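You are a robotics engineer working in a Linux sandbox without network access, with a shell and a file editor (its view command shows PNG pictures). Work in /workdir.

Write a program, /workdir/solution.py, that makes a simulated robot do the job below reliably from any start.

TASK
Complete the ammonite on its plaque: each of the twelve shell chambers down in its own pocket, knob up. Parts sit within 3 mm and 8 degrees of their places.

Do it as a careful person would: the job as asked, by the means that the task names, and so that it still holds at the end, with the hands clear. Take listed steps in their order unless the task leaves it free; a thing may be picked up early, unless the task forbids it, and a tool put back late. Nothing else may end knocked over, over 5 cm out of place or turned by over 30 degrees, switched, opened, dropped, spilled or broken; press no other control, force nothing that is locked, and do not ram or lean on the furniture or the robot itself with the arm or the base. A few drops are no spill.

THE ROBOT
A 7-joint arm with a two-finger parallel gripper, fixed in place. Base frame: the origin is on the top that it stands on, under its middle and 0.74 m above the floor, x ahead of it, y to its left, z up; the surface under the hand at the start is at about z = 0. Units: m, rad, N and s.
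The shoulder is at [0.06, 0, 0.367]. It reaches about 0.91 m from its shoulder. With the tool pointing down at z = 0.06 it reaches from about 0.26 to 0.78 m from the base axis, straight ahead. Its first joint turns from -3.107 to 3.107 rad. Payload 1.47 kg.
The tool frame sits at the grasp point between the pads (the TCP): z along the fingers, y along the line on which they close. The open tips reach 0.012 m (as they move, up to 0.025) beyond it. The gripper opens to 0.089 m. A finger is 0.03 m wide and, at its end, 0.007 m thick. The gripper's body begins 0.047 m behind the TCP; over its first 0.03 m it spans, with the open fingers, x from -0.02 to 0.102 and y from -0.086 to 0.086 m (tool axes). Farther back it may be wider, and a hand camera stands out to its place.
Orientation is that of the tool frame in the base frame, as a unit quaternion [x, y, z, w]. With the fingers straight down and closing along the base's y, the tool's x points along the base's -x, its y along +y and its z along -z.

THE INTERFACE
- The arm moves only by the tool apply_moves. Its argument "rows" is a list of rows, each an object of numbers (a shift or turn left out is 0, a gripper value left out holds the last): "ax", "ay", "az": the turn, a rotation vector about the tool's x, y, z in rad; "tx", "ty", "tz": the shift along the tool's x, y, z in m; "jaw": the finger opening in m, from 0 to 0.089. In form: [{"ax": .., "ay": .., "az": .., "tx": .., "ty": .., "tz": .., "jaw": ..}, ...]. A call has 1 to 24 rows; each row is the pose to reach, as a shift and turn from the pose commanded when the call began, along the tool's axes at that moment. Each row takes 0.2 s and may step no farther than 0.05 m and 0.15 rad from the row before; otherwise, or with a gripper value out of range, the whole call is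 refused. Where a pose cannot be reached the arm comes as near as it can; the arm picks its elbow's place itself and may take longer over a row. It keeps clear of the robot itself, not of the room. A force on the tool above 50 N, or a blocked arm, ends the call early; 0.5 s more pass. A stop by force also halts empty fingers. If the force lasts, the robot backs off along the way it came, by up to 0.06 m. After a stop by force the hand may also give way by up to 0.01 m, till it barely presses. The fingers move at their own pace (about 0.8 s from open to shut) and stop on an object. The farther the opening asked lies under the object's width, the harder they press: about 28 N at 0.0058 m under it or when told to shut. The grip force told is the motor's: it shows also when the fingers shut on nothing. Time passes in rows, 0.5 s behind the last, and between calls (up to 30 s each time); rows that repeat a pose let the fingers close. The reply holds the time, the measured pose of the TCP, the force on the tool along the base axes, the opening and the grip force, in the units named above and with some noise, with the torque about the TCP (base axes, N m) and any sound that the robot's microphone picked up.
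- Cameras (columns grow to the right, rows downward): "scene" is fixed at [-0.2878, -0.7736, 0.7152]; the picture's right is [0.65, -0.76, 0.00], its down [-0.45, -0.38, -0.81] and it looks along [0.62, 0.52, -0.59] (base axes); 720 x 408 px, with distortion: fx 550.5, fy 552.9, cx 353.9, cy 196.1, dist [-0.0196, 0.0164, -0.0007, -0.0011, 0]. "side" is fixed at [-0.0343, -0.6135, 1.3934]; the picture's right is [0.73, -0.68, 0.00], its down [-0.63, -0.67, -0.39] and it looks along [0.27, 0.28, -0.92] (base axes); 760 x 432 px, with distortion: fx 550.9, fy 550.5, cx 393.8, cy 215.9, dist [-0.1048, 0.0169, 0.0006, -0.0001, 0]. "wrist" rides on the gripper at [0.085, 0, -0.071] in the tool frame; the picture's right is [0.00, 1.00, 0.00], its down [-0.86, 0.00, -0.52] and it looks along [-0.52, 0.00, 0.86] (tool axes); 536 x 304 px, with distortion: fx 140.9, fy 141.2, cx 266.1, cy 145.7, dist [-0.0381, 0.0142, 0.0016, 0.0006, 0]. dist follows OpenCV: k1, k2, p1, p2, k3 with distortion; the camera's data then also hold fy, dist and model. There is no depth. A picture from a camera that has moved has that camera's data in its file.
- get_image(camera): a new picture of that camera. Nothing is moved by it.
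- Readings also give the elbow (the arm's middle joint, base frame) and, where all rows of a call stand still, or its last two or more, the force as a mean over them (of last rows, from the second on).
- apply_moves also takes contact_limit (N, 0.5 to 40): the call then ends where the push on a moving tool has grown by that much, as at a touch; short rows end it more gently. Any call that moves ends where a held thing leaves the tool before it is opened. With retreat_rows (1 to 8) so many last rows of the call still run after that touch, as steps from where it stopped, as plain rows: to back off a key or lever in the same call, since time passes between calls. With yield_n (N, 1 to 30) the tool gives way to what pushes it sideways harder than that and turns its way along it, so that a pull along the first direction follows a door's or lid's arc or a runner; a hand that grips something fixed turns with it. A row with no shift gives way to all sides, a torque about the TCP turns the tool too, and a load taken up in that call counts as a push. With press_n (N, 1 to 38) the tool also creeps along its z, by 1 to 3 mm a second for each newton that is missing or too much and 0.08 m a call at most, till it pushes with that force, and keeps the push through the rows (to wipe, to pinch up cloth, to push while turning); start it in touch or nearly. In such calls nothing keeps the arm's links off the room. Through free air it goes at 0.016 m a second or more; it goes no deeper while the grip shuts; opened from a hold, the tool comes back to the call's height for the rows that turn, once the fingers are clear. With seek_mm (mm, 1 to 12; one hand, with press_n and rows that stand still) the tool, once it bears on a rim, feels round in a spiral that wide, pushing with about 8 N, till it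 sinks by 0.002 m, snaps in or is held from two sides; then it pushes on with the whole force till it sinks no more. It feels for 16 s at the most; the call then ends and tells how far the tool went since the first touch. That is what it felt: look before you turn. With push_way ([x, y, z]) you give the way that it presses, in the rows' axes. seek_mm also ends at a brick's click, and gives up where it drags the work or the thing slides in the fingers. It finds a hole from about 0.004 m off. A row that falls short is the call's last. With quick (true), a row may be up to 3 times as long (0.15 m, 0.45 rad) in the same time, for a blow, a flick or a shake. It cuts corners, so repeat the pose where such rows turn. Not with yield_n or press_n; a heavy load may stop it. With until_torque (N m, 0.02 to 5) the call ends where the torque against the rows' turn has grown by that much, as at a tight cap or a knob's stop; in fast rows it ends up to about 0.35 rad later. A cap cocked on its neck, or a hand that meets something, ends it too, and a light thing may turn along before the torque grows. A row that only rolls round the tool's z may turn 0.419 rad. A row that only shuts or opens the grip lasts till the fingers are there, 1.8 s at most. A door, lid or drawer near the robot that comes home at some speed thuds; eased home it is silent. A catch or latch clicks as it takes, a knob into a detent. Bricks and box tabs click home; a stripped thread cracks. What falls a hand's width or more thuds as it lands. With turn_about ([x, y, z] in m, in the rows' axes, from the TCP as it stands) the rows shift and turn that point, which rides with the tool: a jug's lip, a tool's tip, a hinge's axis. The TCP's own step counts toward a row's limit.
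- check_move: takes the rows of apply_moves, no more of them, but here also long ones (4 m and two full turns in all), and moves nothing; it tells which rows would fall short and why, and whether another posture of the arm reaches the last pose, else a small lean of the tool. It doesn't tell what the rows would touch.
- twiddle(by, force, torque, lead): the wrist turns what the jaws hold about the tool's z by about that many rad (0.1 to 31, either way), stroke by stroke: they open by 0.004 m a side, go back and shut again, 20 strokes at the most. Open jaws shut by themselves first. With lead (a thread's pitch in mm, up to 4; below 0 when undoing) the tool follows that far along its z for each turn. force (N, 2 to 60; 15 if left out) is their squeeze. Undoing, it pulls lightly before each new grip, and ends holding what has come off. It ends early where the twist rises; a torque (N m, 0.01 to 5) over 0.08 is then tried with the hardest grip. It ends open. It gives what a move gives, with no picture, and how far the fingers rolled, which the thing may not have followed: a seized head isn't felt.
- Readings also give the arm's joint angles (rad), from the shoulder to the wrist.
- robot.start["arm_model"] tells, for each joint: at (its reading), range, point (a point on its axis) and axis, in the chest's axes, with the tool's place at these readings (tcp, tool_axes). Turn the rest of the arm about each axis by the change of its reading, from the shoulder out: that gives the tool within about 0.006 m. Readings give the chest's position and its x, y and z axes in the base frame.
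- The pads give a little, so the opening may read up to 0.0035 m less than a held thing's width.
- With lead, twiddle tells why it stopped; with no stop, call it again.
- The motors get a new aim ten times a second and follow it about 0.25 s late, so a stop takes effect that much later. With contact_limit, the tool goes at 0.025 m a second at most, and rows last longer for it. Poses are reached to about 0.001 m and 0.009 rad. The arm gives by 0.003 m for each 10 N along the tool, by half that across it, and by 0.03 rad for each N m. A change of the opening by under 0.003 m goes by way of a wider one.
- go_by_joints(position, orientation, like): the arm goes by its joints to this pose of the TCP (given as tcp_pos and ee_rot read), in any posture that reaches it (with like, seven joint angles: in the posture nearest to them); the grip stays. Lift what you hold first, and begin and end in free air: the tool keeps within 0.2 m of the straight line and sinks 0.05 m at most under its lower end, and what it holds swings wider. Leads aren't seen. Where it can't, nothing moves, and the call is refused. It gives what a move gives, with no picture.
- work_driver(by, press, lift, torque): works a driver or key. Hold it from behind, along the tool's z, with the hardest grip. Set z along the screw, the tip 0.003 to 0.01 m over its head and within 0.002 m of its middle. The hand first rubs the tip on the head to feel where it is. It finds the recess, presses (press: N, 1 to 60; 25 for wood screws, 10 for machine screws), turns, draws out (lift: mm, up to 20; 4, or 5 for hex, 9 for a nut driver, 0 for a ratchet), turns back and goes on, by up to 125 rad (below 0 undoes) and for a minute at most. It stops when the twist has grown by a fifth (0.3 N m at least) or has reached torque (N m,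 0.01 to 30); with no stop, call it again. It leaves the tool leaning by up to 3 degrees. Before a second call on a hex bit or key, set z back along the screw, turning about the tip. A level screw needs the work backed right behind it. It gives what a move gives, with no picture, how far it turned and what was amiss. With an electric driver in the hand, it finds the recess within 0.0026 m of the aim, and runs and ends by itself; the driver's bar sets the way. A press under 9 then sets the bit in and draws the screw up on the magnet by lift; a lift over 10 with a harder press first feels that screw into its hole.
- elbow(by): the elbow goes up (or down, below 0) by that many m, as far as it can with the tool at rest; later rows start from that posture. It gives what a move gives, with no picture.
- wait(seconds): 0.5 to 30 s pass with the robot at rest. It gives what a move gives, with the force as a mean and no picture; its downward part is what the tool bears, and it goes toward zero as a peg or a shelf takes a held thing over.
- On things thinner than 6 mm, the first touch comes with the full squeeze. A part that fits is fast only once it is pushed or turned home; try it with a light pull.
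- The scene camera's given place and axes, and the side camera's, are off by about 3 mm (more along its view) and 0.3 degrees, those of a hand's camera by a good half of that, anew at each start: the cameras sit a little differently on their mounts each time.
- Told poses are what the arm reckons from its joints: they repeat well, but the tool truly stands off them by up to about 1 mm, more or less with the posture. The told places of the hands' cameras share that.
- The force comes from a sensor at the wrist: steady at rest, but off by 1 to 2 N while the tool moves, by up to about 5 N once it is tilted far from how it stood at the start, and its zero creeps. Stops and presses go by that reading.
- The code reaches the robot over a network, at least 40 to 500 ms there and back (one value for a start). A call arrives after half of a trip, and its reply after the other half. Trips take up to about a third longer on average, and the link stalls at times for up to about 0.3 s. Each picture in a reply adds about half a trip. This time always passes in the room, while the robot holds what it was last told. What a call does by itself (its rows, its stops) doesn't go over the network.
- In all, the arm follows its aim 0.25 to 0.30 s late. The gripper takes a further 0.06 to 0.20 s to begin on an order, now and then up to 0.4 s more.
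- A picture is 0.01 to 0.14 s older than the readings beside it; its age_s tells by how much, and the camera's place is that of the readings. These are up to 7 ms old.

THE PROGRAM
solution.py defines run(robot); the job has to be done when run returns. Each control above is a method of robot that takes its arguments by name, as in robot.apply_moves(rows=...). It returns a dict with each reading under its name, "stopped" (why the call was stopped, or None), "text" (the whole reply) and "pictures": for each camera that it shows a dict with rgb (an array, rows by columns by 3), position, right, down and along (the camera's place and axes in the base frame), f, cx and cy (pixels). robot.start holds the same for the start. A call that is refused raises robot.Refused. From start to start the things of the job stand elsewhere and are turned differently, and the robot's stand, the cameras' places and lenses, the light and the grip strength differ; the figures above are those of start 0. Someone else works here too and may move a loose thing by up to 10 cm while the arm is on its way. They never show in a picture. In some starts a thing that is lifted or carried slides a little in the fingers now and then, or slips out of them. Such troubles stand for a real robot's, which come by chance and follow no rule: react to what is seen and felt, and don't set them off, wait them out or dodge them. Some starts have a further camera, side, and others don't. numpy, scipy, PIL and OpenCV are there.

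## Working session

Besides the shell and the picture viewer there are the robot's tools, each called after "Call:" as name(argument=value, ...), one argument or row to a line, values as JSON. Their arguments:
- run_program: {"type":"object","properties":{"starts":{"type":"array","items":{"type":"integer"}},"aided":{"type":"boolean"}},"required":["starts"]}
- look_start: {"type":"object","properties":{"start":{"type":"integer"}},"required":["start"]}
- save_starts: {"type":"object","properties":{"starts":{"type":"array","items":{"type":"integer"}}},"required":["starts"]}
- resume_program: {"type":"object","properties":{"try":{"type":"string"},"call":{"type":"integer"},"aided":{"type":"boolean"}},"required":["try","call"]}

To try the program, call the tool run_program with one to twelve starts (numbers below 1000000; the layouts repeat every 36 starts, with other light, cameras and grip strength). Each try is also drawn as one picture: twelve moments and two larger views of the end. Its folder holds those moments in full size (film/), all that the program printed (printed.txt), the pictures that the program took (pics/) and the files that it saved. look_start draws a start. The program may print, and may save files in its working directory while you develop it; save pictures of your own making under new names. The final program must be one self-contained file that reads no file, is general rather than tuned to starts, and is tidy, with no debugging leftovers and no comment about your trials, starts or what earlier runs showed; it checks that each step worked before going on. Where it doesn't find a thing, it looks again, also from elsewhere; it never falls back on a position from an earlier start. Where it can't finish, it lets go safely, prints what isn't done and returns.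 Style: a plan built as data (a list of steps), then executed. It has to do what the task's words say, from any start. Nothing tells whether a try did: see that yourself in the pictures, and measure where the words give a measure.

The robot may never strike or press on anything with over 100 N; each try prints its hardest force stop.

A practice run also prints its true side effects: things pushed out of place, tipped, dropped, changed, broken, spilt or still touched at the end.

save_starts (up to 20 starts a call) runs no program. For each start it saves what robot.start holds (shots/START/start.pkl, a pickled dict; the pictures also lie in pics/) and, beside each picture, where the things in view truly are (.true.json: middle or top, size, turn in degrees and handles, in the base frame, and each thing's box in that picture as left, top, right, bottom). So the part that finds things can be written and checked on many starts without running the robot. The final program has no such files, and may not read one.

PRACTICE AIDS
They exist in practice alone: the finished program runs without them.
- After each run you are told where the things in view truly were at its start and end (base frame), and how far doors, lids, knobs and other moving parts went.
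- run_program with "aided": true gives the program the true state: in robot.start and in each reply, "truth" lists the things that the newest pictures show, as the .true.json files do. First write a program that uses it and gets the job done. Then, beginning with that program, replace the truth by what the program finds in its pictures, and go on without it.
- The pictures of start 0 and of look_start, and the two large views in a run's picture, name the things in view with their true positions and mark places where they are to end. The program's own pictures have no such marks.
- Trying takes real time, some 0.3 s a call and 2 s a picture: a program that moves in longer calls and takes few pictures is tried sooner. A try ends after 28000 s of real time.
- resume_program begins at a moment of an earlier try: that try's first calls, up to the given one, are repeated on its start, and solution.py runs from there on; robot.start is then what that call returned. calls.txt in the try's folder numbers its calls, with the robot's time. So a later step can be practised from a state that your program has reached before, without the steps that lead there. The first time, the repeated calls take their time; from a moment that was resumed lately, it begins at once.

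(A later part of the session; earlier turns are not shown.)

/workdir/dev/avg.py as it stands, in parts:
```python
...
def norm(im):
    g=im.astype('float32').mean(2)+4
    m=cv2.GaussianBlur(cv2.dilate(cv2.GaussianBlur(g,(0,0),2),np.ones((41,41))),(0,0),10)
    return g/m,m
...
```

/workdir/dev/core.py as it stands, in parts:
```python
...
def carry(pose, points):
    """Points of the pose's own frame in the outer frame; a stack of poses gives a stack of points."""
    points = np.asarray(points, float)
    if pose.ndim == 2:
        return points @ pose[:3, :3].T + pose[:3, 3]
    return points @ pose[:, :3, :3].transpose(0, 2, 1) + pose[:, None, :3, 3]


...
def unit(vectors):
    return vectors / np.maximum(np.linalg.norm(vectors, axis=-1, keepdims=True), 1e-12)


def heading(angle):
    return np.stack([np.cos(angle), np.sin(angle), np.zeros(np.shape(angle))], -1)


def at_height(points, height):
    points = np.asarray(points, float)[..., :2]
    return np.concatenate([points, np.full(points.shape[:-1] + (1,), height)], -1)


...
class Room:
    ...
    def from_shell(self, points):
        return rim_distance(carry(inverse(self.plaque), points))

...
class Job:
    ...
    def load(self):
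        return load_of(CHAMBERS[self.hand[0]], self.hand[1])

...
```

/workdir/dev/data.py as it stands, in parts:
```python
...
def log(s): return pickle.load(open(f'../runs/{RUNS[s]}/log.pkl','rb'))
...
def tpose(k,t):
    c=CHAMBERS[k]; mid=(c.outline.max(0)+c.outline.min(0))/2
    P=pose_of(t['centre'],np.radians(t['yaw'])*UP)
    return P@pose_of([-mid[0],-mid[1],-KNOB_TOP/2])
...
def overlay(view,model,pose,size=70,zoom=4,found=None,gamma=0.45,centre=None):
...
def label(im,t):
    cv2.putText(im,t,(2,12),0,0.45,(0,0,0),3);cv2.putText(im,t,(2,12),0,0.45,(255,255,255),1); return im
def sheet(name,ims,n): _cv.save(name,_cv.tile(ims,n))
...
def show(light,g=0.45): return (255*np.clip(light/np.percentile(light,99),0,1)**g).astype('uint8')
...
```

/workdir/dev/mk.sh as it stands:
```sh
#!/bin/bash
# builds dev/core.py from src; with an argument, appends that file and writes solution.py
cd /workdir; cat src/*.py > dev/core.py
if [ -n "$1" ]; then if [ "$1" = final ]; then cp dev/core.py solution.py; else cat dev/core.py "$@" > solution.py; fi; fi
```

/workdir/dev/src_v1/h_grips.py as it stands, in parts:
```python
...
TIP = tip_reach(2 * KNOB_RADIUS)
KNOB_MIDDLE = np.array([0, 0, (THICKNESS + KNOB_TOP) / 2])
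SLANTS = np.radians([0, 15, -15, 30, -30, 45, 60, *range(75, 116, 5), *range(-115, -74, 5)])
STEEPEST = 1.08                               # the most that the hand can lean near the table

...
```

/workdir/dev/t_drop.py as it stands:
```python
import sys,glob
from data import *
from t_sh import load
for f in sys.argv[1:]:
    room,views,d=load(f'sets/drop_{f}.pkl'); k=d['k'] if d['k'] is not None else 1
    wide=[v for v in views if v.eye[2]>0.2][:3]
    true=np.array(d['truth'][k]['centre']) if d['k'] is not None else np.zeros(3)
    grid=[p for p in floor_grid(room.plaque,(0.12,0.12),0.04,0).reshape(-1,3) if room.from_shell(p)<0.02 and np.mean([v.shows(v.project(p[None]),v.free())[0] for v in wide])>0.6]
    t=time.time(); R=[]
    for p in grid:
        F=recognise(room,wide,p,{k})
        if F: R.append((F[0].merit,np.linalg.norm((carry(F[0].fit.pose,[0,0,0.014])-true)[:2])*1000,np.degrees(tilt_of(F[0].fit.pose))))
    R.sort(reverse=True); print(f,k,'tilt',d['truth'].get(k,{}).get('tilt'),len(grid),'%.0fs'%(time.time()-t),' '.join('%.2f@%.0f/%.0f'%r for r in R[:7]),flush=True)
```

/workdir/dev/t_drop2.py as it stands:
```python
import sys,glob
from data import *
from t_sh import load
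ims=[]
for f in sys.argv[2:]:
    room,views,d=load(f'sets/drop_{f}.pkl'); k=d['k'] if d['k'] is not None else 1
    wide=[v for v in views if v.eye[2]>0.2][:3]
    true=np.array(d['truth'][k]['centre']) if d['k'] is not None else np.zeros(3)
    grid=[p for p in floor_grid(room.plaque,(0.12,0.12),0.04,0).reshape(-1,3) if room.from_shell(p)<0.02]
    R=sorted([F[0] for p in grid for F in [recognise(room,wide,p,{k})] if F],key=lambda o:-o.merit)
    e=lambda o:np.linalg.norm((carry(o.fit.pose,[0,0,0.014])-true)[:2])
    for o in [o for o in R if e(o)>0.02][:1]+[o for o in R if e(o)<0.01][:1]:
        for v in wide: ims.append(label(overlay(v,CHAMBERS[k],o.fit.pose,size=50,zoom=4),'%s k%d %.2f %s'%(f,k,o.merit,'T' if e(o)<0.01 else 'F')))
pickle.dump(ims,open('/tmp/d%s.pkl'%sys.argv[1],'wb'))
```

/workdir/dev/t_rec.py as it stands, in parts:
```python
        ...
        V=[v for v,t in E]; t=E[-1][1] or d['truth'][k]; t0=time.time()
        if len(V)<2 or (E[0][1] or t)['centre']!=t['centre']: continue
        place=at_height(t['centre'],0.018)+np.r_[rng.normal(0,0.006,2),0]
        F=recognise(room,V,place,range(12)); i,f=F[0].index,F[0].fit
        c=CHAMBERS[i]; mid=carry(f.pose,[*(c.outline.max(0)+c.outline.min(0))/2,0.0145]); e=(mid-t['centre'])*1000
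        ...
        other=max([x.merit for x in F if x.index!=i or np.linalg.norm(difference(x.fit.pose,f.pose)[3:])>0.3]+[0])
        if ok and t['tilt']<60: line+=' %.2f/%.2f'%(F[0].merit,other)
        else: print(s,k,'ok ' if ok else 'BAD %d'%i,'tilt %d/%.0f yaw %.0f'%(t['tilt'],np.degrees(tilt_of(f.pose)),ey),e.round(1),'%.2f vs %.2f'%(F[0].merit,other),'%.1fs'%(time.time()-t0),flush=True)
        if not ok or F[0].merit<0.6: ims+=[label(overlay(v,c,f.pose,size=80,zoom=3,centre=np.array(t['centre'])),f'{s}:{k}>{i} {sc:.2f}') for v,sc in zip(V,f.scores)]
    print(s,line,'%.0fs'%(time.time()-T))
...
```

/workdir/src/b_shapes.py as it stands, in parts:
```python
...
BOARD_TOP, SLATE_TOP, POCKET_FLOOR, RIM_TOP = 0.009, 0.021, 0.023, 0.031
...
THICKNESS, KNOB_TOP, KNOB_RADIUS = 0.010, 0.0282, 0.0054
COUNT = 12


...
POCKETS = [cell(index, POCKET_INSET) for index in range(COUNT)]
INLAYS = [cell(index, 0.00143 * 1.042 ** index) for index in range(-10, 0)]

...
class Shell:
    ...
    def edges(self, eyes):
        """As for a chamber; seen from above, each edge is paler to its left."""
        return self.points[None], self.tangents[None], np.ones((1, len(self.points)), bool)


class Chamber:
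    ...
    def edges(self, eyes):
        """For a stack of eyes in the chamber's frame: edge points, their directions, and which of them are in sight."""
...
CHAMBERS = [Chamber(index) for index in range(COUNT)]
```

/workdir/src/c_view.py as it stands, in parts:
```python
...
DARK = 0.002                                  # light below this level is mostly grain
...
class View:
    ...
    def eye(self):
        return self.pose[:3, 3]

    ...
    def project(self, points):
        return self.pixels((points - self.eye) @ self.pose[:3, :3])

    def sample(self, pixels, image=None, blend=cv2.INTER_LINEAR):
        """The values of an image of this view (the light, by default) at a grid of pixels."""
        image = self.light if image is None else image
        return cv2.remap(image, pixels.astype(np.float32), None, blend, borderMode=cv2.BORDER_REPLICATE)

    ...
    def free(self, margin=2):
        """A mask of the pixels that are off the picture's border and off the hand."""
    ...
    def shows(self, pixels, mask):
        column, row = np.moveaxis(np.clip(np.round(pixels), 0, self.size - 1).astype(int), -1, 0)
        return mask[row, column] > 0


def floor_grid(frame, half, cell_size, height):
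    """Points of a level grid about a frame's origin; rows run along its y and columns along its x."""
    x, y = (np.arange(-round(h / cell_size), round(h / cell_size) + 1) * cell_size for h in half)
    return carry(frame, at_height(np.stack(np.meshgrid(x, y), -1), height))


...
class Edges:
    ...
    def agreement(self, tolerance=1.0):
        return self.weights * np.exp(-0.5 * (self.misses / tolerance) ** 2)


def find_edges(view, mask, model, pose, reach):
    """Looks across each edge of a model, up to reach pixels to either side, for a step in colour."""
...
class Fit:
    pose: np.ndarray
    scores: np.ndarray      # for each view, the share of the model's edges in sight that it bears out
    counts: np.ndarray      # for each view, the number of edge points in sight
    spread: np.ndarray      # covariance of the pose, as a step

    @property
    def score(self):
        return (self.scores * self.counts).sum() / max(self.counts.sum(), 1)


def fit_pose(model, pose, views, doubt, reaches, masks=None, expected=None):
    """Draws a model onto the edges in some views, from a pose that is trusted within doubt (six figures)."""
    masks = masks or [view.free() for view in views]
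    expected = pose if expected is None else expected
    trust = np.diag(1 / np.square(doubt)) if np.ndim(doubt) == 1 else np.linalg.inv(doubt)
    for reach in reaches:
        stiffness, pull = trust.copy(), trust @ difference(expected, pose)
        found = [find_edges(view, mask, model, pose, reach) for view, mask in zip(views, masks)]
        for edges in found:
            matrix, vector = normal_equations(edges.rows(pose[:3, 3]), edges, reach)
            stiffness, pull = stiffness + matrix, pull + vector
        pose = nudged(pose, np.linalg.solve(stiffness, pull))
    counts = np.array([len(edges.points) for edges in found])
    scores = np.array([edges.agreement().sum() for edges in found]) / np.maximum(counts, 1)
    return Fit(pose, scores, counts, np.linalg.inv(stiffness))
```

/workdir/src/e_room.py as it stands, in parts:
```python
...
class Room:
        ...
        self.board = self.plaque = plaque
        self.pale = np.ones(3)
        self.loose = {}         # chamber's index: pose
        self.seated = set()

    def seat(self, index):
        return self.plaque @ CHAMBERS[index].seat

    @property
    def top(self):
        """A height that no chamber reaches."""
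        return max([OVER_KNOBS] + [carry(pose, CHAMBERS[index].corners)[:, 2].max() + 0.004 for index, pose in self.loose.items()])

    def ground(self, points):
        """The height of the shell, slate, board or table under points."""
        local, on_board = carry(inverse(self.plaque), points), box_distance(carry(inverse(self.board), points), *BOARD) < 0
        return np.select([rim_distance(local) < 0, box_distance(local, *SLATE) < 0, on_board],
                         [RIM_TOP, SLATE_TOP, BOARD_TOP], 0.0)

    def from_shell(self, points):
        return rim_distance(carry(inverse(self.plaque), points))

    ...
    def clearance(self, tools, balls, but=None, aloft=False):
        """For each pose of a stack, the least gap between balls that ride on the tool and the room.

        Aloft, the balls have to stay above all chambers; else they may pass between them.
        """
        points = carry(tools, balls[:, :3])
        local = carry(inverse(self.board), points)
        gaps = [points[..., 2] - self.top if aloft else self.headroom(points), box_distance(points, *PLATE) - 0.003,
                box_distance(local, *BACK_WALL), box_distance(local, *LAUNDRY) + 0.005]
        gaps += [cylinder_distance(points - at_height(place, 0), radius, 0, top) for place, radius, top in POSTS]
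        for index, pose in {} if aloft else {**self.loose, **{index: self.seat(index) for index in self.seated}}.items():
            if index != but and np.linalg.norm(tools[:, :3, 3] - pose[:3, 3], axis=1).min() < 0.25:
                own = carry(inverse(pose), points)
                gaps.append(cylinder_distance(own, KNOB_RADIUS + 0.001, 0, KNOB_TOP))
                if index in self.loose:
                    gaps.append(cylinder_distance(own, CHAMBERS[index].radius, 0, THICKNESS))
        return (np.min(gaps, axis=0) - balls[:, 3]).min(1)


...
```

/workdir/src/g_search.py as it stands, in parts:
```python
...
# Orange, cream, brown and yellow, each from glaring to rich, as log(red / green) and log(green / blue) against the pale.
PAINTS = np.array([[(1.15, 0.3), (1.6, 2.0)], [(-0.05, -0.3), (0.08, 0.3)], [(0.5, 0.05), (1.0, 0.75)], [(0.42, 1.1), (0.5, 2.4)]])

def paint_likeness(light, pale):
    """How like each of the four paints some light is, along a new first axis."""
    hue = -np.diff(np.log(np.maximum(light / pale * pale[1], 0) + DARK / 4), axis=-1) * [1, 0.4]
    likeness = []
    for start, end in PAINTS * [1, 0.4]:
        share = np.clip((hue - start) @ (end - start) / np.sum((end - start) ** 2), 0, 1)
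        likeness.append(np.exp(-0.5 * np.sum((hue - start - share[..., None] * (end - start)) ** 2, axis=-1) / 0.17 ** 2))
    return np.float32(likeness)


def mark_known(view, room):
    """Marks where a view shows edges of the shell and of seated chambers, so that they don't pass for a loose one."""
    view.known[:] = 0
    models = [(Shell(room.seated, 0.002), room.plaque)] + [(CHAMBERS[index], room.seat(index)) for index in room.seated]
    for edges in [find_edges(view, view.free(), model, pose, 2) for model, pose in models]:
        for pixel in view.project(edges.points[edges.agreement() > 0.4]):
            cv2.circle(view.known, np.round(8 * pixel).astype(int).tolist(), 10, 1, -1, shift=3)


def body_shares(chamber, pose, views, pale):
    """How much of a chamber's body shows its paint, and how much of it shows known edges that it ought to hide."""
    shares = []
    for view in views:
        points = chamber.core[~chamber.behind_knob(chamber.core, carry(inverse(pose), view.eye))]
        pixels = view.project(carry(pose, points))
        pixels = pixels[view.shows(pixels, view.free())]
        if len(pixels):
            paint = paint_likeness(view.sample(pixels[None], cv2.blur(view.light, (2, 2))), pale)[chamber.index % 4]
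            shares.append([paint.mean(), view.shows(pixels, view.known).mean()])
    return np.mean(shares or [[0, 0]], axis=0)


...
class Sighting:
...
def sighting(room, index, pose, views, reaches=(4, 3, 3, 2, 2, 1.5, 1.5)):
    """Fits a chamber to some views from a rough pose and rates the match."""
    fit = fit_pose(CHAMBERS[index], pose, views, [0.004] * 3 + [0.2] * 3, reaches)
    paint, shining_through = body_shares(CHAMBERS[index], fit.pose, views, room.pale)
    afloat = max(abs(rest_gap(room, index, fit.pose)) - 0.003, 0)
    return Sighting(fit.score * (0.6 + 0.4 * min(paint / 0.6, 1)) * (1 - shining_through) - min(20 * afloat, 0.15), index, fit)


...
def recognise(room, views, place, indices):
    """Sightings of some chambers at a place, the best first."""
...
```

```bash
cd /workdir/dev; cat t_hold.py moves.py jt.py t_gr.py; df -h /workdir /tmp | head; ls /tmp/*.pkl
```

```text
from data import *
H=pickle.load(open('sets/hold.pkl','rb')); rng=np.random.default_rng(0)
for name,reaches in (('6',(4,3,2,2,1.5,1.5)),('10',(4,3,3,2,2,2,1.5,1.5,1.5,1.5)),('2',(4,3,3,2,2,2,2,2)),('3',(4,3,3,3,3,3))):
  E=[]
  for h in H:
    k=h['k']; t=h['t0']
    if t['tilt']>1 or t['centre'][2]>0.026: continue
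    v=View(*h['hover'],h['mount']); P=tpose(k,t); P[2,3]=BOARD_TOP if P[2,3]>0.005 else 0
    Q=nudged(P,np.r_[rng.normal(0,0.0006,2),0,0,0,rng.normal(0,0.03)])
    f=fit_pose(CHAMBERS[k],Q,[v],[0.003,0.003,0.0002,0.003,0.003,0.15],reaches)
    E.append([k,f.score,difference(f.pose,P)[5]*1000]); h['fit'+name]=f.pose
  E=np.array(E); print(name,len(E),[ '%.1f/%.1f/%.0f'%(E[m,2].mean(),E[m,2].std(),np.abs(E[m,2]).max()) for m in (E[:,0]<4,(E[:,0]>=4)&(E[:,0]<8),E[:,0]>=8)])
R=[]
for h in H:
    if 'fit10' not in h: continue
    k=h['k']; c=CHAMBERS[k]; held=centred(inverse(h['grip'])@h['fit10']); v=View(*h['over'],h['mount']); views=[v.from_tool()]
    true=inverse(v.tool)@tpose(k,h['t1']); d=difference(true,inverse(h['grip'])@tpose(k,h['t0']))*1000
    firm=fit_pose(c,held,views,[0.0003]*3+[0.003,0.003,0.01],(2,1.5,1.5))
    slid=max((fit_pose(c,pose_of([0,0,z])@held@pose_of(turn=spin*UP),views,[0.0003,0.0003,0.0015,0.003,0.01,0.06],(3,2,2,1.5,1.5)) for z in (0.003,0.006,0.009) for spin in (-0.08,0,0.08)),key=lambda f:f.score)
    e=difference(slid.pose,held)*1000; R.append([k,d[2],d[5],firm.score,slid.score,e[2],e[5]])
R=np.array(R); print(R[(R[:,1]>1.7)|((R[:,4]>R[:,3]+0.05)&(R[:,5]>1.2))]); m=R[:,1]<1.7; print(R[m].mean(0),R[m].std(0))
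import sys
from data import *
# when the truth of a piece changes while it is not in the hand
for s in sys.argv[1:]:
    L=rlog(s); last={}; print('==',s)
    T=[t for t in L[0][2]['truth'] if t['name']=='ammonite plaque']
    P=pose_of([*T[0]['centre'][:2],0],np.radians(T[0]['yaw'])*UP) if T else None
    out={}
    for i,(n,kw,r) in enumerate(L):
        if isinstance(r,str) or not r.get('truth'): continue
        for t in r['truth']:
            if t['name']=='ammonite plaque': P=pose_of([*t['centre'][:2],0],np.radians(t['yaw'])*UP)
        for k,t in tpieces(r['truth']).items():
            c=np.array(t['centre'])
            if c[2]>0.06: continue
            if k not in last or np.linalg.norm(c-last[k])>0.006:
                seat=np.linalg.norm((tpose(k,t)[:3,3]-(P@CHAMBERS[k].seat)[:3,3]))<0.003 if P is not None else False
                out.setdefault(k,[]).append('#%d SEAT'%i if seat else '#%d(%d,%d,%d t%d)'%(i,*(c*1000),t['tilt']))
                last[k]=c
    for k in sorted(out):
        if len(out[k])!=2 or 'SEAT' not in out[k][-1]: print(k,' '.join(out[k][:9]))
    del L
import sys
from data import *
L=rlog(sys.argv[1]); a,b=int(sys.argv[2]),int(sys.argv[3]); last=None
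for i,(n,kw,r) in enumerate(L[:b]):
    if i<a or isinstance(r,str) or n in('check_move','get_image'): continue
    j=np.array(r['joint angles'])
    if last is None or np.abs(j-last).max()>0.25: print(i,n[:5],np.round(polar(rpose(r)[None])[0],2),j)
    last=j
from data import *
import core
rng=np.random.default_rng(0)
core.GA,core.GB=0,100
for s in SETS:
    d=dset(s); R=pickle.load(open(f'/tmp/rec{s}.pkl','rb')); A=[];B=[]
    for k,(ok,F) in R.items():
        if not ok: continue
        for v,_ in d['close'][k]:
            m=v.free(); A.append(find_edges(v,m,CHAMBERS[k],F[0][1].pose,1.5).weights*100)
            for _ in range(3): B.append(find_edges(v,m,CHAMBERS[0],nudged(F[0][1].pose,np.r_[0.065*heading(rng.uniform(0,7)),0,0,0]),1.5).weights*100)
    print(s,v.grains[::3,1]*10,'true',np.percentile(np.concatenate(A),[10,25,50,75]),'blank',np.percentile(np.concatenate(B),[25,50,75,90]))
Filesystem      Size  Used Avail Use% Mounted on
/dev/vda        252G  4.9G   77G   7% /
/dev/vda        252G  4.9G   77G   7% /
/tmp/da.pkl
/tmp/db.pkl
/tmp/ims10.pkl
/tmp/ims19.pkl
/tmp/ims23.pkl
/tmp/ims25.pkl
/tmp/ims28.pkl
/tmp/ims3.pkl
/tmp/ims31.pkl
/tmp/ims4.pkl
/tmp/ims7.pkl
/tmp/ims8.pkl
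/tmp/rec10.pkl
/tmp/rec19.pkl
/tmp/rec23.pkl
/tmp/rec25.pkl
/tmp/rec28.pkl
/tmp/rec3.pkl
/tmp/rec31.pkl
/tmp/rec4.pkl
/tmp/rec7.pkl
/tmp/rec8.pkl
/tmp/set10.pkl
/tmp/set19.pkl
/tmp/set23.pkl
/tmp/set25.pkl
/tmp/set28.pkl
/tmp/set3.pkl
/tmp/set31.pkl
/tmp/set4.pkl
/tmp/set7.pkl
/tmp/set8.pkl
```

```bash
cd /workdir; sed -i 's/for index in range(-10, 0)\]/for index in range(-15, 0)]/' src/b_shapes.py; dev/mk.sh; cd dev; export OMP_NUM_THREADS=1; cat mkhold.py t_hold2.py; time python t_hold.py; grep -h "before grip" ../runs/011_start4[34]/trace.txt | head -30 | sed 's/  */ /g' | cut -c1-120
```

```text
import sys,re
from data import *
out=[]
for s in ['011_start%d'%n for n in (39,40,43,44,46,54,55,59,61,64)]:
    L=rlog(s); room,m,V=rroom(L); cur=None
    pk=lambda i:(L[i][2]['pictures']['wrist'],V[i].tool,V[i].jaw)
    for l in open(f'../runs/{s}/trace.txt'):
        n=int(l[1:l.index(']')]); w=l.split(']',1)[1].split()
        if not w: continue
        if w[0]=='GRIP': cur=dict(s=s,k=int(w[1]),slant=w[3],mount=m,pale=room.pale,plaque=room.plaque,probes=[])
        if w[0]=='before': cur.update(hover=pk(n),t0=rtruth(L,n).get(cur['k']),n=n)
        if w[0]=='gripped': cur.update(grip=rpose(L[n][2]))
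        if w[:2]==['in','hand'] and 'over' not in cur: cur.update(over=pk(n),t1=rtruth(L,n).get(cur['k'])); out.append(cur)
    del L,V
pickle.dump(out,open('sets/hold.pkl','wb')); print(len(out))
from data import *
H=pickle.load(open('sets/hold.pkl','rb')); rng=np.random.default_rng(0); E=[];ims=[]
for h in H:
    k=h['k']; t=h['t0']
    if t['tilt']>1 or t['centre'][2]>0.026 or k==1 and h['s'][-2:] in('39','64'): continue
    v=View(*h['hover'],h['mount']); P=tpose(k,t); P[2,3]=BOARD_TOP if P[2,3]>0.005 else 0
    f=fit_pose(CHAMBERS[k],P,[v],[0.003,0.003,0.0002,0.003,0.003,0.15],(3,3,2,2,2,1.5,1.5,1.5))
    e=difference(f.pose,P)[5]*1000; E.append([k,f.score,e,np.sqrt(f.spread[5,5])*1000])
    ims.append((-abs(e)*CHAMBERS[k].radius,label(overlay(v,CHAMBERS[k],f.pose,size=60,zoom=5),'%s k%d e%.0f s%.2f'%(h['s'][-2:],k,e,f.score))))
E=np.array(E)
for k in range(12): m=E[:,0]==k; print(k,'%.0f'%(CHAMBERS[k].radius*1000),m.sum(),'mean %.0f sd %.0f pred %.0f'%(E[m,2].mean(),E[m,2].std(),E[m,3].mean()),np.round(E[m,2]).astype(int)[:16])
ims.sort(key=lambda a:a[0]); sheet('ih.png',[a[1] for a in ims[:8]],4)
6 129 ['0.3/20.1/59', '-2.5/21.4/67', '-0.9/7.2/14']
10 129 ['-5.0/19.7/51', '-3.7/24.0/68', '-1.0/8.4/22']
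2 129 ['-2.6/19.8/51', '-1.9/20.0/71', '-1.4/8.1/19']
3 129 ['-6.1/18.0/46', '-2.7/20.3/66', '-1.1/8.7/20']
[[    6.       3.08   -62.79     0.27     0.48     2.88   -48.59]
 [    1.      51.77 -3096.22     0.01     0.29     5.8     79.86]
 [    1.     -61.63  1422.54     0.1      0.25     9.52    87.46]
 [    1.     273.07  2392.57     0.       0.       3.      77.2 ]
 [    1.     124.53 -1000.42     0.04     0.28     4.24    44.32]
 [    8.       0.82    84.2      0.53     0.73     1.68    97.54]
 [    0.      60.79 -2504.61     0.       0.       3.      80.  ]
 [    2.       3.12   -46.51     0.45     0.77     2.9    -68.95]
 [    9.       6.57    15.43     0.61     0.91     6.4     13.04]
 [   11.       2.04   -84.       0.56     0.78     1.52   -74.22]
 [    1.       3.67   -17.43     0.73     0.83     2.85    16.22]
 [    9.       5.39    15.6      0.72     0.91     5.54    18.09]]
[ 5.53 -0.07 12.01  0.76  0.66  1.52  1.12] [  3.26   5.68 131.1    0.15   0.15   1.61  46.34]
[138] before grip [0.72] [73] 0.68 [ 0.91 -0.09 0.31 -5.49 70.93 -17.97]
[158] before grip [0.61] [57] 0.72 [ 0.83 0.36 0.03 -0.81 -0.07 51.45]
[171] before grip [0.74] [64] 0.98 [ 0.69 0.35 -0.03 0.11 -0.17 -1.75]
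[185] before grip [0.61] [69] 0.3 [ 0.12 -0.42 0.02 -0.29 -0.33 20.61]
[199] before grip [0.75] [67] 0.79 [ -0.43 -0.49 0.03 0.09 0.62 -27.36]
[220] before grip [0.63] [73] 0.65 [-0.5 -0.46 0.01 0.87 0.28 6.68]
[238] before grip [0.87] [77] 0.99 [ 0.04 0.42 -0.02 0.63 -1.56 -2.06]
[252] before grip [0.69] [84] 0.54 [-0.44 -0.89 -0.02 0.04 -0.84 11.85]
[269] before grip [0.77] [80] 0.87 [ 0.64 -0.87 0.08 0.21 0.96 3.64]
[286] before grip [0.85] [89] 0.6 [ 0.49 -0.01 -0.07 0.88 -1.44 14.36]
[300] before grip [0.79] [80] 0.99 [-0.22 -0.79 -0.06 0.15 -0.36 0.46]
[315] before grip [0.88] [91] 0.93 [ 0.65 -0.83 -0.77 -10.62 0.27 4.9 ]
[332] before grip [0.56] [89] 0.81 [-0.01 -0.16 0.16 -1.63 1.19 -5.95]
[348] before grip [0.68] [83] 0.59 [-0.5 0.46 -0.05 0.63 -1.11 22.38]
[359] before grip [0.81] [92] 0.91 [ -0.07 -0.01 -1.32 -15.56 7.7 -0.39]
[377] before grip [0.82] [95] 0.83 [ 0.55 1.02 0.11 0.09 -1.24 13.28]
[146] before grip [0.79] [71] 0.77 [ -1.15 -0.24 -0.01 -0.17 -0.88 -22.09]
[160] before grip [0.69] [68] 0.76 [-0.39 -0.04 0.02 -0.3 -0.66 15.98]
[173] before grip [0.73] [66] 0.9 [ 0.27 0.29 0.04 0.2 -0.28 -17.57]
[188] before grip [0.94] [73] 0.59 [-0.11 -0.31 -0.02 1.28 -0.75 -7.67]
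[206] before grip [0.92] [77] 0.95 [ 0.43 0.71 -0.1 0.9 -0.67 -7.2 ]
[220] before grip [0.69] [79] 0.2 [ -0.81 -0.33 -0.11 0.24 -0.31 -33.83]
[235] before grip [0.8] [79] 0.85 [-0.24 -0.04 0.07 1.11 0.11 -7.79]
[249] before grip [0.92] [84] 0.38 [-0.13 0.1 0.07 1.49 -0.58 -1.69]
[262] before grip [0.82] [81] 0.95 [0.43 0.38 0.05 0.33 0.51 1.17]
[276] before grip [0.87] [85] 0.72 [ 0.65 0.86 -0.03 0.96 -1.07 24.08]
[291] before grip [0.94] [89] 0.77 [-0.44 -0.21 -0.3 -0.2 -0.13 5.25]
real	0m35.570s
user	0m35.137s
sys	0m0.268s
```

```bash
cd /workdir; python - <<'E'
import re
def sub(f,a,b):
    s=open(f).read(); assert s.count(a)==1,(f,a,s.count(a)); open(f,'w').write(s.replace(a,b))
sub('src/e_room.py','''    @property
    def top(self):''','''    @property
    def chambers(self):
        return {**self.loose, **{index: self.seat(index) for index in self.seated}}

    @property
    def top(self):''')
sub('src/e_room.py','{} if aloft else {**self.loose, **{index: self.seat(index) for index in self.seated}}.items()','() if aloft else self.chambers.items()')
sub('src/g_search.py','''edges of the shell and of seated chambers, so that they don't pass for a loose one."""''','''edges of the shell and of known chambers, so that they don't pass for another one."""''')
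sub('src/g_search.py','[(CHAMBERS[index], room.seat(index)) for index in room.seated]','[(CHAMBERS[index], pose) for index, pose in room.chambers.items()]')
sub('src/g_search.py','''    return Sighting(fit.score * (0.6 + 0.4 * min(paint / 0.6, 1)) * (1 - shining_through) - min(20 * afloat, 0.15), index, fit)''',
'''    borrowed = any(np.linalg.norm(carry(fit.pose - other, KNOB_MIDDLE)) < 1.5 * KNOB_RADIUS for other in room.chambers.values())
    merit = fit.score * (0.6 + 0.4 * min(paint / 0.6, 1)) * (1 - shining_through) * (0.5 if borrowed else 1)
    return Sighting(merit - min(20 * afloat, 0.15), index, fit)''')
sub('src/h_grips.py','''KNOB_MIDDLE = np.array([0, 0, (THICKNESS + KNOB_TOP) / 2])\n''','')
sub('src/b_shapes.py','''COUNT = 12\n''','''KNOB_MIDDLE = np.array([0, 0, (THICKNESS + KNOB_TOP) / 2])\nCOUNT = 12\n''')
E
dev/mk.sh; cd dev; export OMP_NUM_THREADS=1; (python t_drop.py 39_562 46_1222 61_138 46_404 > /tmp/o1 &  python t_drop.py 64_950 39_150 59_656 64_322 > /tmp/o2; wait); cat /tmp/o1 /tmp/o2
```

```text
39_562 4 tilt 16 30 33s 0.64@3/16 0.64@3/16 0.22@10/25 0.17@28/134 0.11@71/91
46_1222 4 tilt 0 30 29s 0.48@4/3 0.48@3/3 0.20@6/86 0.13@32/104 0.09@42/13
61_138 0 tilt 119 30 32s 0.55@244/126 0.44@234/32 0.41@2/118 0.29@257/119 0.19@48/117 0.19@1/122
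46_404 1 tilt 0 28 69s 0.57@432/135 0.56@438/135 0.54@508/120 0.54@510/120 0.39@443/38 0.34@420/133 0.34@404/131
64_950 9 tilt 0 22 90s 0.62@246/141 0.59@246/144 0.55@236/142 0.54@209/138 0.54@209/138 0.38@129/90 0.36@125/90
39_150 1 tilt 0 30 75s 0.36@307/119 0.33@368/119 0.32@406/114 0.32@344/115 0.30@297/109 0.29@398/124 0.28@320/116
59_656 10 tilt 19 30 67s 0.38@242/142 0.33@243/138 0.24@125/89 0.24@171/87 0.21@206/92 0.15@171/11 0.14@130/3
64_322 4 tilt 90 30 23s 0.39@6/93 0.39@23/124
```

```bash
cd /workdir/dev; export OMP_NUM_THREADS=1; (python t_drop2.py a 61_138 46_404 &  python t_drop2.py b 64_950; wait); python - <<'E'
from data import *
sheet('d.png',pickle.load(open('/tmp/da.pkl','rb'))+pickle.load(open('/tmp/db.pkl','rb')),6)
E
```

```text
(no output)
```

View /workdir/view/d.png

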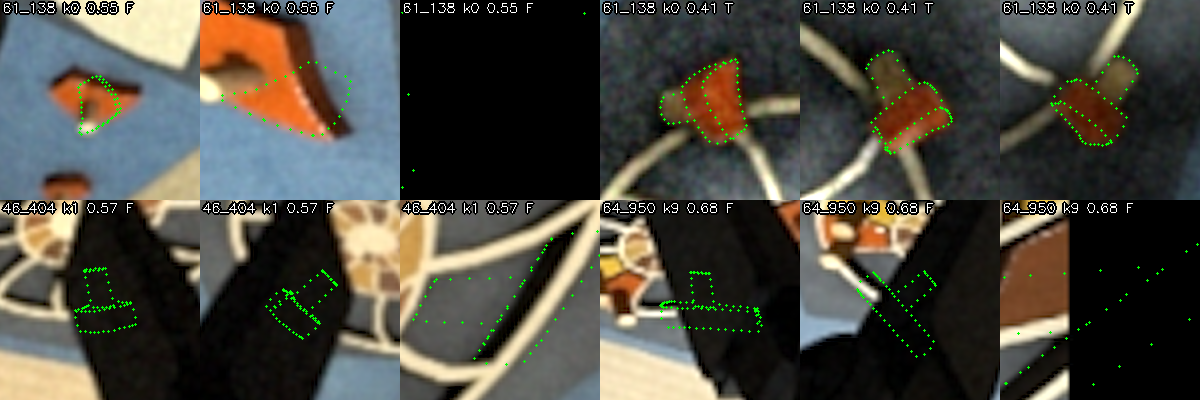

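```bash
cd /workdir; python - <<'E'
def sub(f,a,b):
    s=open(f).read(); assert s.count(a)==1,(f,a,s.count(a)); open(f,'w').write(s.replace(a,b))
sub('src/c_view.py','''        return mask[row, column] > 0
''','''        return mask[row, column] > 0

    def overlooks(self, place):
        """Whether most of a place's surroundings are in sight, and not at a glancing angle."""
        around = place + 0.02 * heading(np.arange(6) * np.pi / 3)
        return unit(self.eye - place)[2] > 0.45 and self.shows(self.project(around), self.free()).mean() > 0.6
''')
sub('src/g_search.py','''    for view in views:
        mark_known(view, room)
''','''    views = [view for view in views if view.overlooks(place)]
    if len(views) < 2:
        return []
    for view in views:
        mark_known(view, room)
''')
sub('src/g_search.py','''    merit = fit.score * (0.6 + 0.4 * min(paint / 0.6, 1)) * (1 - shining_through) * (0.5 if borrowed else 1)
''','''    merit = fit.score * min(fit.counts.sum() / 80, 1) * (0.6 + 0.4 * min(paint / 0.6, 1)) * (1 - shining_through) / (1 + borrowed)
''')
s=open('dev/t_drop.py').read()
s=s.replace("grid=[p for p in floor_grid(room.plaque,(0.12,0.12),0.04,0).reshape(-1,3) if room.from_shell(p)<0.02 and np.mean([v.shows(v.project(p[None]),v.free())[0] for v in wide])>0.6]",
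"room.loose={i:tpose(i,t) for i,t in d['truth'].items() if i!=k and i not in room.seated and t['tilt']<3}\n    grid=[p for p in floor_grid(room.plaque,(0.12,0.12),0.04,RIM_TOP).reshape(-1,3) if room.from_shell(p)<0.02]")
s=s.replace("R.append((F[0].merit,","R.append((F[0].merit,F[0].fit.score,*body_shares(CHAMBERS[k],F[0].fit.pose,wide,room.pale),").replace("'%.2f@%.0f/%.0f'%r for r in R[:7]","'%.2f(%.2f %.2f %.2f)@%.0f/%.0f'%r for r in R[:4]")
open('dev/t_drop.py','w').write(s)
E
dev/mk.sh; cd dev; export OMP_NUM_THREADS=1; (python t_drop.py 39_562 46_1222 61_138 46_404 > /tmp/o1 &  python t_drop.py 64_950 39_150 59_656 64_322 > /tmp/o2; wait); cat /tmp/o1 /tmp/o2
```

```text
39_562 4 tilt 16 30 29s 0.64(0.74 0.57 0.12)@3/16 0.64(0.74 0.57 0.12)@3/16 0.22(0.37 0.16 0.17)@10/25 0.17(0.32 0.05 0.15)@28/134
46_1222 4 tilt 0 30 28s 0.48(0.54 0.49 0.03)@3/3 0.48(0.54 0.49 0.03)@3/3 0.20(0.26 0.39 0.08)@9/29 0.13(0.21 0.03 0.01)@30/117
61_138 0 tilt 119 30 28s 0.41(0.55 0.25 0.02)@2/118 0.26(0.44 0.00 0.00)@283/121 0.20(0.33 0.00 0.00)@48/117 0.19(0.28 0.20 0.05)@1/122
46_404 1 tilt 0 30 56s 0.52(0.55 0.63 0.05)@472/139 0.39(0.49 0.29 0.00)@443/38 0.39(0.44 0.83 0.30)@420/127 0.36(0.49 0.52 0.20)@399/128
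64_950 9 tilt 0 30 67s 0.68(0.68 0.67 0.00)@253/143 0.59(0.59 0.67 0.00)@246/144 0.55(0.55 0.66 0.00)@236/142 0.54(0.56 0.54 0.00)@209/138
39_150 1 tilt 0 30 72s 0.36(0.45 0.71 0.21)@307/119 0.33(0.43 0.35 0.07)@368/119 0.32(0.40 0.30 0.00)@406/114 0.31(0.41 0.39 0.12)@344/115
59_656 10 tilt 19 30 55s 0.40(0.67 0.00 0.00)@232/145 0.38(0.63 0.00 0.00)@242/142 0.24(0.41 0.00 0.00)@125/89 0.22(0.37 0.00 0.00)@175/87
64_322 4 tilt 90 30 22s 0.41(0.53 0.38 0.00)@6/93 0.39(0.46 0.35 0.00)@23/124
```

```bash
cd /workdir; python - <<'E'
def sub(f,a,b):
    s=open(f).read(); assert s.count(a)==1,(f,a,s.count(a)); open(f,'w').write(s.replace(a,b))
sub('src/g_search.py','''    merit = fit.score * min(fit.counts.sum() / 80, 1) * (0.6 + 0.4 * min(paint / 0.6, 1)) * (1 - shining_through) / (1 + borrowed)
''','''    twice_seen = min(np.sort(fit.counts)[-2] / 40, 1)
    merit = fit.score * twice_seen * (0.6 + 0.4 * min(paint / 0.6, 1)) * (1 - shining_through) / (1 + borrowed)
''')
E
dev/mk.sh; cd dev; export OMP_NUM_THREADS=1; (python t_drop.py 46_404 > /tmp/o1 &  python t_drop.py 64_950  > /tmp/o2; wait); cat /tmp/o1 /tmp/o2; python - <<'E'
from data import *
from t_sh import load
room,views,d=load('sets/drop_61_138.pkl'); wide=[v for v in views if v.eye[2]>0.2][:3]
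p=np.array(d['truth'][0]['centre']); F=recognise(room,wide,p,{0}); f=F[0].fit; print(f.scores,f.counts,room.pale)
for v in wide:
    l=v.sample(v.project(carry(f.pose,CHAMBERS[0].core))[None])[0]; print(np.median(l,0)*100, np.median(-np.diff(np.log(l/room.pale*room.pale[1]+DARK/4),axis=-1),0))
    e=find_edges(v,v.free(),CHAMBERS[0],f.pose,1.5); print(e.weights.mean(), np.exp(-.5*e.misses**2).mean())
E
```

```text
46_404 1 tilt 0 30 56s 0.52(0.55 0.63 0.05)@472/139 0.39(0.49 0.29 0.00)@443/38 0.36(0.49 0.52 0.20)@399/128 0.35(0.39 0.45 0.02)@461/33
64_950 9 tilt 0 30 72s 0.68(0.68 0.67 0.00)@253/143 0.59(0.59 0.67 0.00)@246/144 0.55(0.55 0.66 0.00)@236/142 0.54(0.56 0.54 0.00)@209/138
[0.56 0.58 0.52] [62 69 61] [0.35 0.33 0.2 ]
[1.26 0.15 0.01] [1.82 1.13]
0.6087257090366143 0.9051074261986695
[1.29 0.15 0.01] [1.73 1.03]
0.6552447938009027 0.8391387359698073
[1.52 0.18 0.01] [1.79 1.17]
0.5919259729263786 0.820419110735868
```

```bash
cd /workdir/dev; python - <<'E'
from data import *
from t_sh import load
ims=[]
for f in ('64_950','46_404'):
    room,views,d=load(f'sets/drop_{f}.pkl'); wide=[v for v in views if v.eye[2]>0.2][:2]
    for v in wide:
        im=show(v.light,0.3).copy(); cs,_=cv2.findContours(v.free(),cv2.RETR_LIST,cv2.CHAIN_APPROX_NONE); cv2.drawContours(im,cs,-1,(0,255,0),1); ims.append(label(im,'%s %.3f'%(f,v.jaw)))
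sheet('d.png',ims,2)
E
```

```text
(no output)
```

View /workdir/view/d.png

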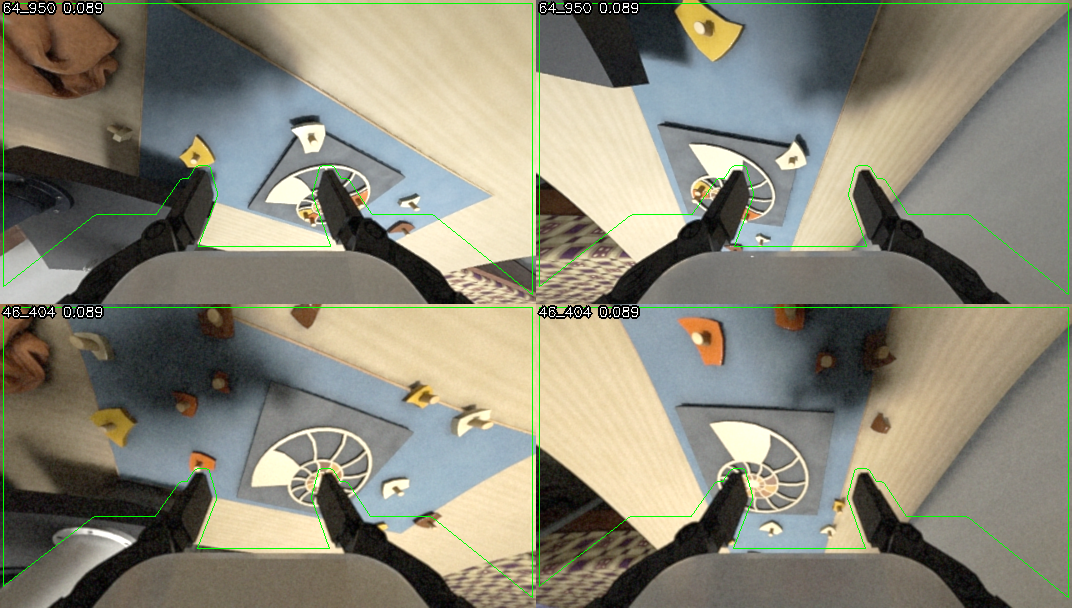

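```bash
cd /workdir/dev; python - <<'E'
from data import *
from t_sh import load
room,views,d=load('sets/drop_64_950.pkl'); k=9; wide=[v for v in views if v.eye[2]>0.2][:3]
room.loose={i:tpose(i,t) for i,t in d['truth'].items() if i!=k and i not in room.seated and t['tilt']<3}
grid=[p for p in floor_grid(room.plaque,(0.12,0.12),0.04,RIM_TOP).reshape(-1,3) if room.from_shell(p)<0.02]
print(room.seated,list(room.loose)); ims=[]
R=[(F[0],p) for p in grid for F in [recognise(room,wide,p,{k})] if F]; R.sort(key=lambda r:-r[0].merit)
for o,p in R[:3]:
    print(o.merit,o.fit.scores,o.fit.counts,[v.overlooks(p) for v in wide],p,o.fit.pose[:3,3])
    ims+=[overlay(v,CHAMBERS[k],o.fit.pose,size=70,zoom=3) for v in wide]
sheet('d.png',ims,6)
E
```

```text
{0, 3, 4, 6, 7, 8} [2, 5, 10, 11]
0.6822516743942236 [0.73 0.63] [88 71] [np.True_, np.False_, np.True_] [0.39 0.21 0.03] [0.37 0.18 0.05]
0.5924209085291878 [0.71 0.47 0.6 ] [90 93 85] [np.True_, np.True_, np.True_] [0.35 0.21 0.03] [0.35 0.17 0.05]
0.5546822842563658 [0.64 0.48 0.54] [90 93 87] [np.True_, np.True_, np.True_] [0.31 0.21 0.03] [0.34 0.18 0.05]
```

View /workdir/view/d.png

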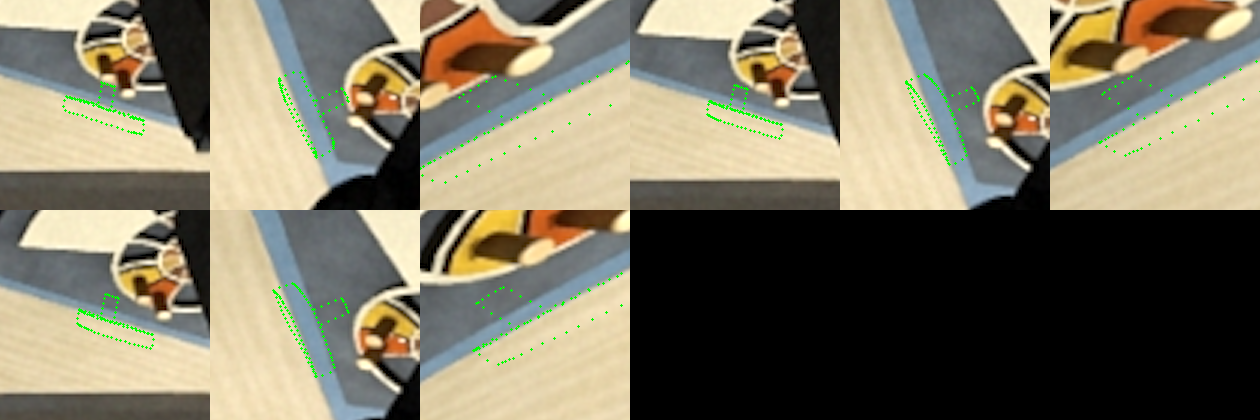

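```bash
cd /workdir; python - <<'E'
def sub(f,a,b):
    s=open(f).read(); assert s.count(a)==1,(f,a,s.count(a)); open(f,'w').write(s.replace(a,b))
sub('src/c_view.py','''    scores: np.ndarray      # for each view, the share of the model's edges in sight that it bears out
    counts: np.ndarray      # for each view, the number of edge points in sight
    spread: np.ndarray      # covariance of the pose, as a step

    @property
    def score(self):
        return (self.scores * self.counts).sum() / max(self.counts.sum(), 1)
''','''    counts: list            # for each view, the number of edge points in sight
    score: float            # the share of those that the views bear out
    weakest: float          # that share for the direction of edges where it is least
''')
sub('src/c_view.py','''    counts = np.array([len(edges.points) for edges in found])
    scores = np.array([edges.agreement().sum() for edges in found]) / np.maximum(counts, 1)
    return Fit(pose, scores, counts, np.linalg.inv(stiffness))
''','''    agreement = np.concatenate([edges.agreement() for edges in found])
    facing = (unit(at_height(np.concatenate([edges.slopes for edges in found]), 0)) @ heading(np.arange(6) * np.pi / 6).T) ** 4
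    return Fit(pose, [len(edges.points) for edges in found], agreement.sum() / max(len(agreement), 1),
               (agreement @ facing / np.maximum(facing.sum(0), 1)).min())
''')
sub('src/c_view.py','''    trust = np.diag(1 / np.square(doubt)) if np.ndim(doubt) == 1 else np.linalg.inv(doubt)
''','''    trust = np.diag(1 / np.square(doubt))
''')
sub('src/g_search.py','''    twice_seen = min(np.sort(fit.counts)[-2] / 40, 1)
    merit = fit.score * twice_seen * (0.6 + 0.4 * min(paint / 0.6, 1)) * (1 - shining_through) / (1 + borrowed)
''','''    edges = min(fit.score, 1.3 * fit.weakest) * min(sorted(fit.counts)[-2] / 40, 1)
    merit = edges * (0.6 + 0.4 * min(paint / 0.6, 1)) * (1 - shining_through) / (1 + borrowed)
''')
sub('src/g_search.py','[(1.15, 0.3), (1.6, 2.0)]','[(1.2, 0.3), (1.4, 2.0)]')
sub('src/g_search.py','''    hue = -np.diff(np.log(np.maximum(light / pale * pale[1], 0) + DARK / 4), axis=-1) * [1, 0.4]
''','''    hue = np.minimum(-np.diff(np.log(np.maximum(light / pale * pale[1], 0) + DARK / 4), axis=-1), [1.4, 2.4]) * [1, 0.4]
''')
s=open('dev/t_drop.py').read()
s=s.replace("F[0].fit.score,","F[0].fit.score,F[0].fit.weakest,").replace("(%.2f %.2f %.2f)","(%.2f %.2f %.2f %.2f)")
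open('dev/t_drop.py','w').write(s)
s=open('dev/t_rec.py').read()
s=s.replace("line+=' %.2f/%.2f'%(F[0].merit,other)","line+=' %.2f/%.2f(%.2f)'%(F[0].merit,other,f.weakest/f.score)").replace("'%.2f vs %.2f'%(F[0].merit,other)","'%.2f vs %.2f (%.2f)'%(F[0].merit,other,f.weakest/f.score)").replace("f'{s}:{k}>{i} {sc:.2f}') for v,sc in zip(V,f.scores)","f'{s}:{k}>{i}') for v in V").replace("if len(V)<2 or","for v in V: v.known=np.zeros(v.light.shape[:2],np.uint8)\n        if len(V)<2 or")
s=s.replace("; i,f=F[0].index,F[0].fit","\n        if not F: print(s,k,'NONE',[v.overlooks(place) for v in V]); continue\n        i,f=F[0].index,F[0].fit")
open('dev/t_rec.py','w').write(s)
E
dev/mk.sh; cd dev; export OMP_NUM_THREADS=1; (python t_drop.py 39_562 46_1222 61_138 46_404 64_950 39_150 59_656 64_322 > /tmp/o1 2>&1 &  python t_rec.py 3 4 7 8 10 19 23 25 28 31 > /tmp/o2 2>&1; wait); cat /tmp/o1 /tmp/o2
```

```text
39_562 4 tilt 16 30 35s 0.65(0.74 0.71 0.69 0.12)@3/16 0.65(0.74 0.70 0.69 0.12)@3/16 0.22(0.37 0.30 0.18 0.17)@10/25 0.17(0.29 0.23 0.08 0.10)@29/10
46_1222 4 tilt 0 30 33s 0.52(0.54 0.48 0.73 0.03)@3/3 0.52(0.54 0.48 0.73 0.03)@3/3 0.24(0.26 0.19 0.59 0.03)@6/86 0.22(0.25 0.24 0.40 0.02)@14/89
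61_138 0 tilt 119 30 31s 0.54(0.55 0.50 0.83 0.02)@2/118 0.26(0.44 0.33 0.00 0.00)@283/121 0.21(0.28 0.24 0.28 0.05)@1/122 0.16(0.29 0.21 0.00 0.00)@50/111
46_404 1 tilt 0 30 54s 0.35(0.49 0.34 0.29 0.00)@443/38 0.34(0.43 0.34 0.29 0.00)@427/29 0.31(0.36 0.31 0.41 0.04)@450/16 0.30(0.39 0.26 0.45 0.02)@461/33
64_950 9 tilt 0 30 70s 0.39(0.65 0.30 0.66 0.00)@246/144 0.37(0.47 0.35 0.47 0.11)@129/90 0.36(0.47 0.36 0.36 0.07)@199/143 0.36(0.44 0.41 0.33 0.00)@169/147
39_150 1 tilt 0 30 68s 0.33(0.43 0.40 0.35 0.07)@368/119 0.31(0.39 0.31 0.30 0.00)@408/118 0.31(0.41 0.33 0.39 0.12)@344/115 0.30(0.42 0.37 0.25 0.07)@297/109
59_656 10 tilt 19 30 59s 0.17(0.34 0.30 0.00 0.19)@205/145 0.16(0.28 0.21 0.00 0.00)@235/4 0.15(0.34 0.31 0.37 0.51)@209/4 0.15(0.27 0.24 0.00 0.08)@171/11
64_322 4 tilt 90 30 23s 0.48(0.53 0.46 0.59 0.00)@6/93 0.43(0.50 0.43 0.56 0.00)@6/93
3 0 ok  tilt 107/110 yaw 4 [ 0.5  0.2 -2.8] 0.73 vs 0.52 (0.86) 4.6s
3 10 NONE [np.False_, np.True_]
3  0.85/0.57(0.98) 0.79/0.58(0.91) 0.90/0.67(0.97) 0.86/0.54(0.91) 0.83/0.53(0.96) 0.65/0.40(0.92) 0.89/0.53(0.97) 0.72/0.40(0.98) 0.87/0.45(0.96) 0.78/0.36(0.96) 25s
4 0 BAD 0 tilt 90/99 yaw -163 [-0.5  2.7  0.5] 0.70 vs 0.68 (0.95) 5.8s
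4  0.88/0.56(0.97) 0.86/0.61(0.97) 0.80/0.45(0.95) 0.71/0.43(0.87) 0.71/0.39(0.91) 0.86/0.53(0.96) 0.83/0.49(0.95) 0.86/0.48(0.94) 0.77/0.45(0.97) 0.63/0.37(0.86) 0.83/0.38(0.94) 20s
7 0 ok  tilt 90/89 yaw -1 [-0.  -0.1  1.2] 0.76 vs 0.70 (0.98) 7.8s
7  0.87/0.65(0.97) 0.92/0.60(0.93) 0.83/0.54(0.94) 0.93/0.60(0.96) 0.91/0.57(0.97) 0.87/0.51(0.94) 0.85/0.49(0.96) 0.86/0.49(0.97) 0.91/0.43(0.97) 0.89/0.45(0.97) 0.83/0.55(0.98) 17s
8 1 BAD 5 tilt 107/2 yaw -18 [  5.3 -19.8  10.6] 0.36 vs 0.34 (0.67) 7.8s
8  0.81/0.69(0.95) 0.49/0.35(0.75) 0.72/0.51(0.92) 0.73/0.49(0.98) 0.79/0.41(0.95) 0.56/0.42(0.94) 0.76/0.46(0.96) 0.86/0.45(0.99) 0.83/0.39(0.97) 0.78/0.36(0.89) 0.79/0.35(0.94) 23s
10 2 ok  tilt 113/114 yaw 1 [ 1.2  1.2 -1.3] 0.65 vs 0.42 (0.90) 4.0s
10  0.82/0.57(0.98) 0.88/0.60(0.98) 0.83/0.52(0.93) 0.90/0.57(0.98) 0.79/0.51(0.95) 0.82/0.47(0.98) 0.79/0.45(0.93) 0.84/0.42(0.94) 0.84/0.41(0.97) 0.79/0.42(0.95) 0.93/0.51(0.96) 12s
19 0 ok  tilt 90/90 yaw -0 [ 0.8  0.5 -1.2] 0.81 vs 0.79 (0.99) 6.6s
19  0.75/0.51(0.97) 0.57/0.42(0.78) 0.83/0.49(0.96) 0.72/0.54(0.83) 0.83/0.52(0.91) 0.74/0.44(0.79) 0.76/0.48(0.97) 0.79/0.43(0.95) 0.81/0.51(0.92) 0.74/0.44(0.96) 0.84/0.34(0.98) 19s
23 3 ok  tilt 90/91 yaw 6 [ 1.7  1.3 -1.8] 0.76 vs 0.65 (0.96) 3.1s
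23  0.89/0.65(0.91) 0.91/0.61(0.93) 0.89/0.63(0.94) 0.93/0.59(0.96) 0.94/0.57(0.98) 0.91/0.58(0.98) 0.84/0.51(0.95) 0.89/0.52(0.99) 0.86/0.42(0.96) 0.83/0.41(0.98) 0.90/0.50(0.97) 11s
25  0.79/0.48(0.94) 0.77/0.54(0.89) 0.72/0.48(0.77) 0.64/0.52(0.87) 0.74/0.52(0.93) 0.73/0.30(0.90) 0.84/0.36(0.95) 0.90/0.43(0.97) 9s
28 0 BAD 1 tilt 0/3 yaw -33 [-1.8 -1.2 -1.5] 0.54 vs 0.53 (0.91) 5.0s
28 1 BAD 1 tilt 90/29 yaw -5 [-1.5  2.2  2. ] 0.65 vs 0.63 (0.91) 3.2s
28  0.85/0.54(0.94) 0.86/0.64(0.98) 0.89/0.64(0.97) 0.86/0.51(0.91) 0.71/0.49(0.87) 0.85/0.54(0.96) 0.89/0.57(0.95) 0.85/0.46(0.94) 0.88/0.45(0.97) 0.86/0.41(0.94) 17s
31  0.59/0.53(0.88) 0.86/0.60(0.97) 0.87/0.60(0.92) 0.84/0.54(0.90) 0.83/0.58(0.94) 0.74/0.51(0.94) 0.84/0.53(0.92) 0.78/0.41(0.88) 0.60/0.33(0.87) 0.78/0.45(0.93) 0.78/0.41(0.93) 0.82/0.39(0.92) 17s
```

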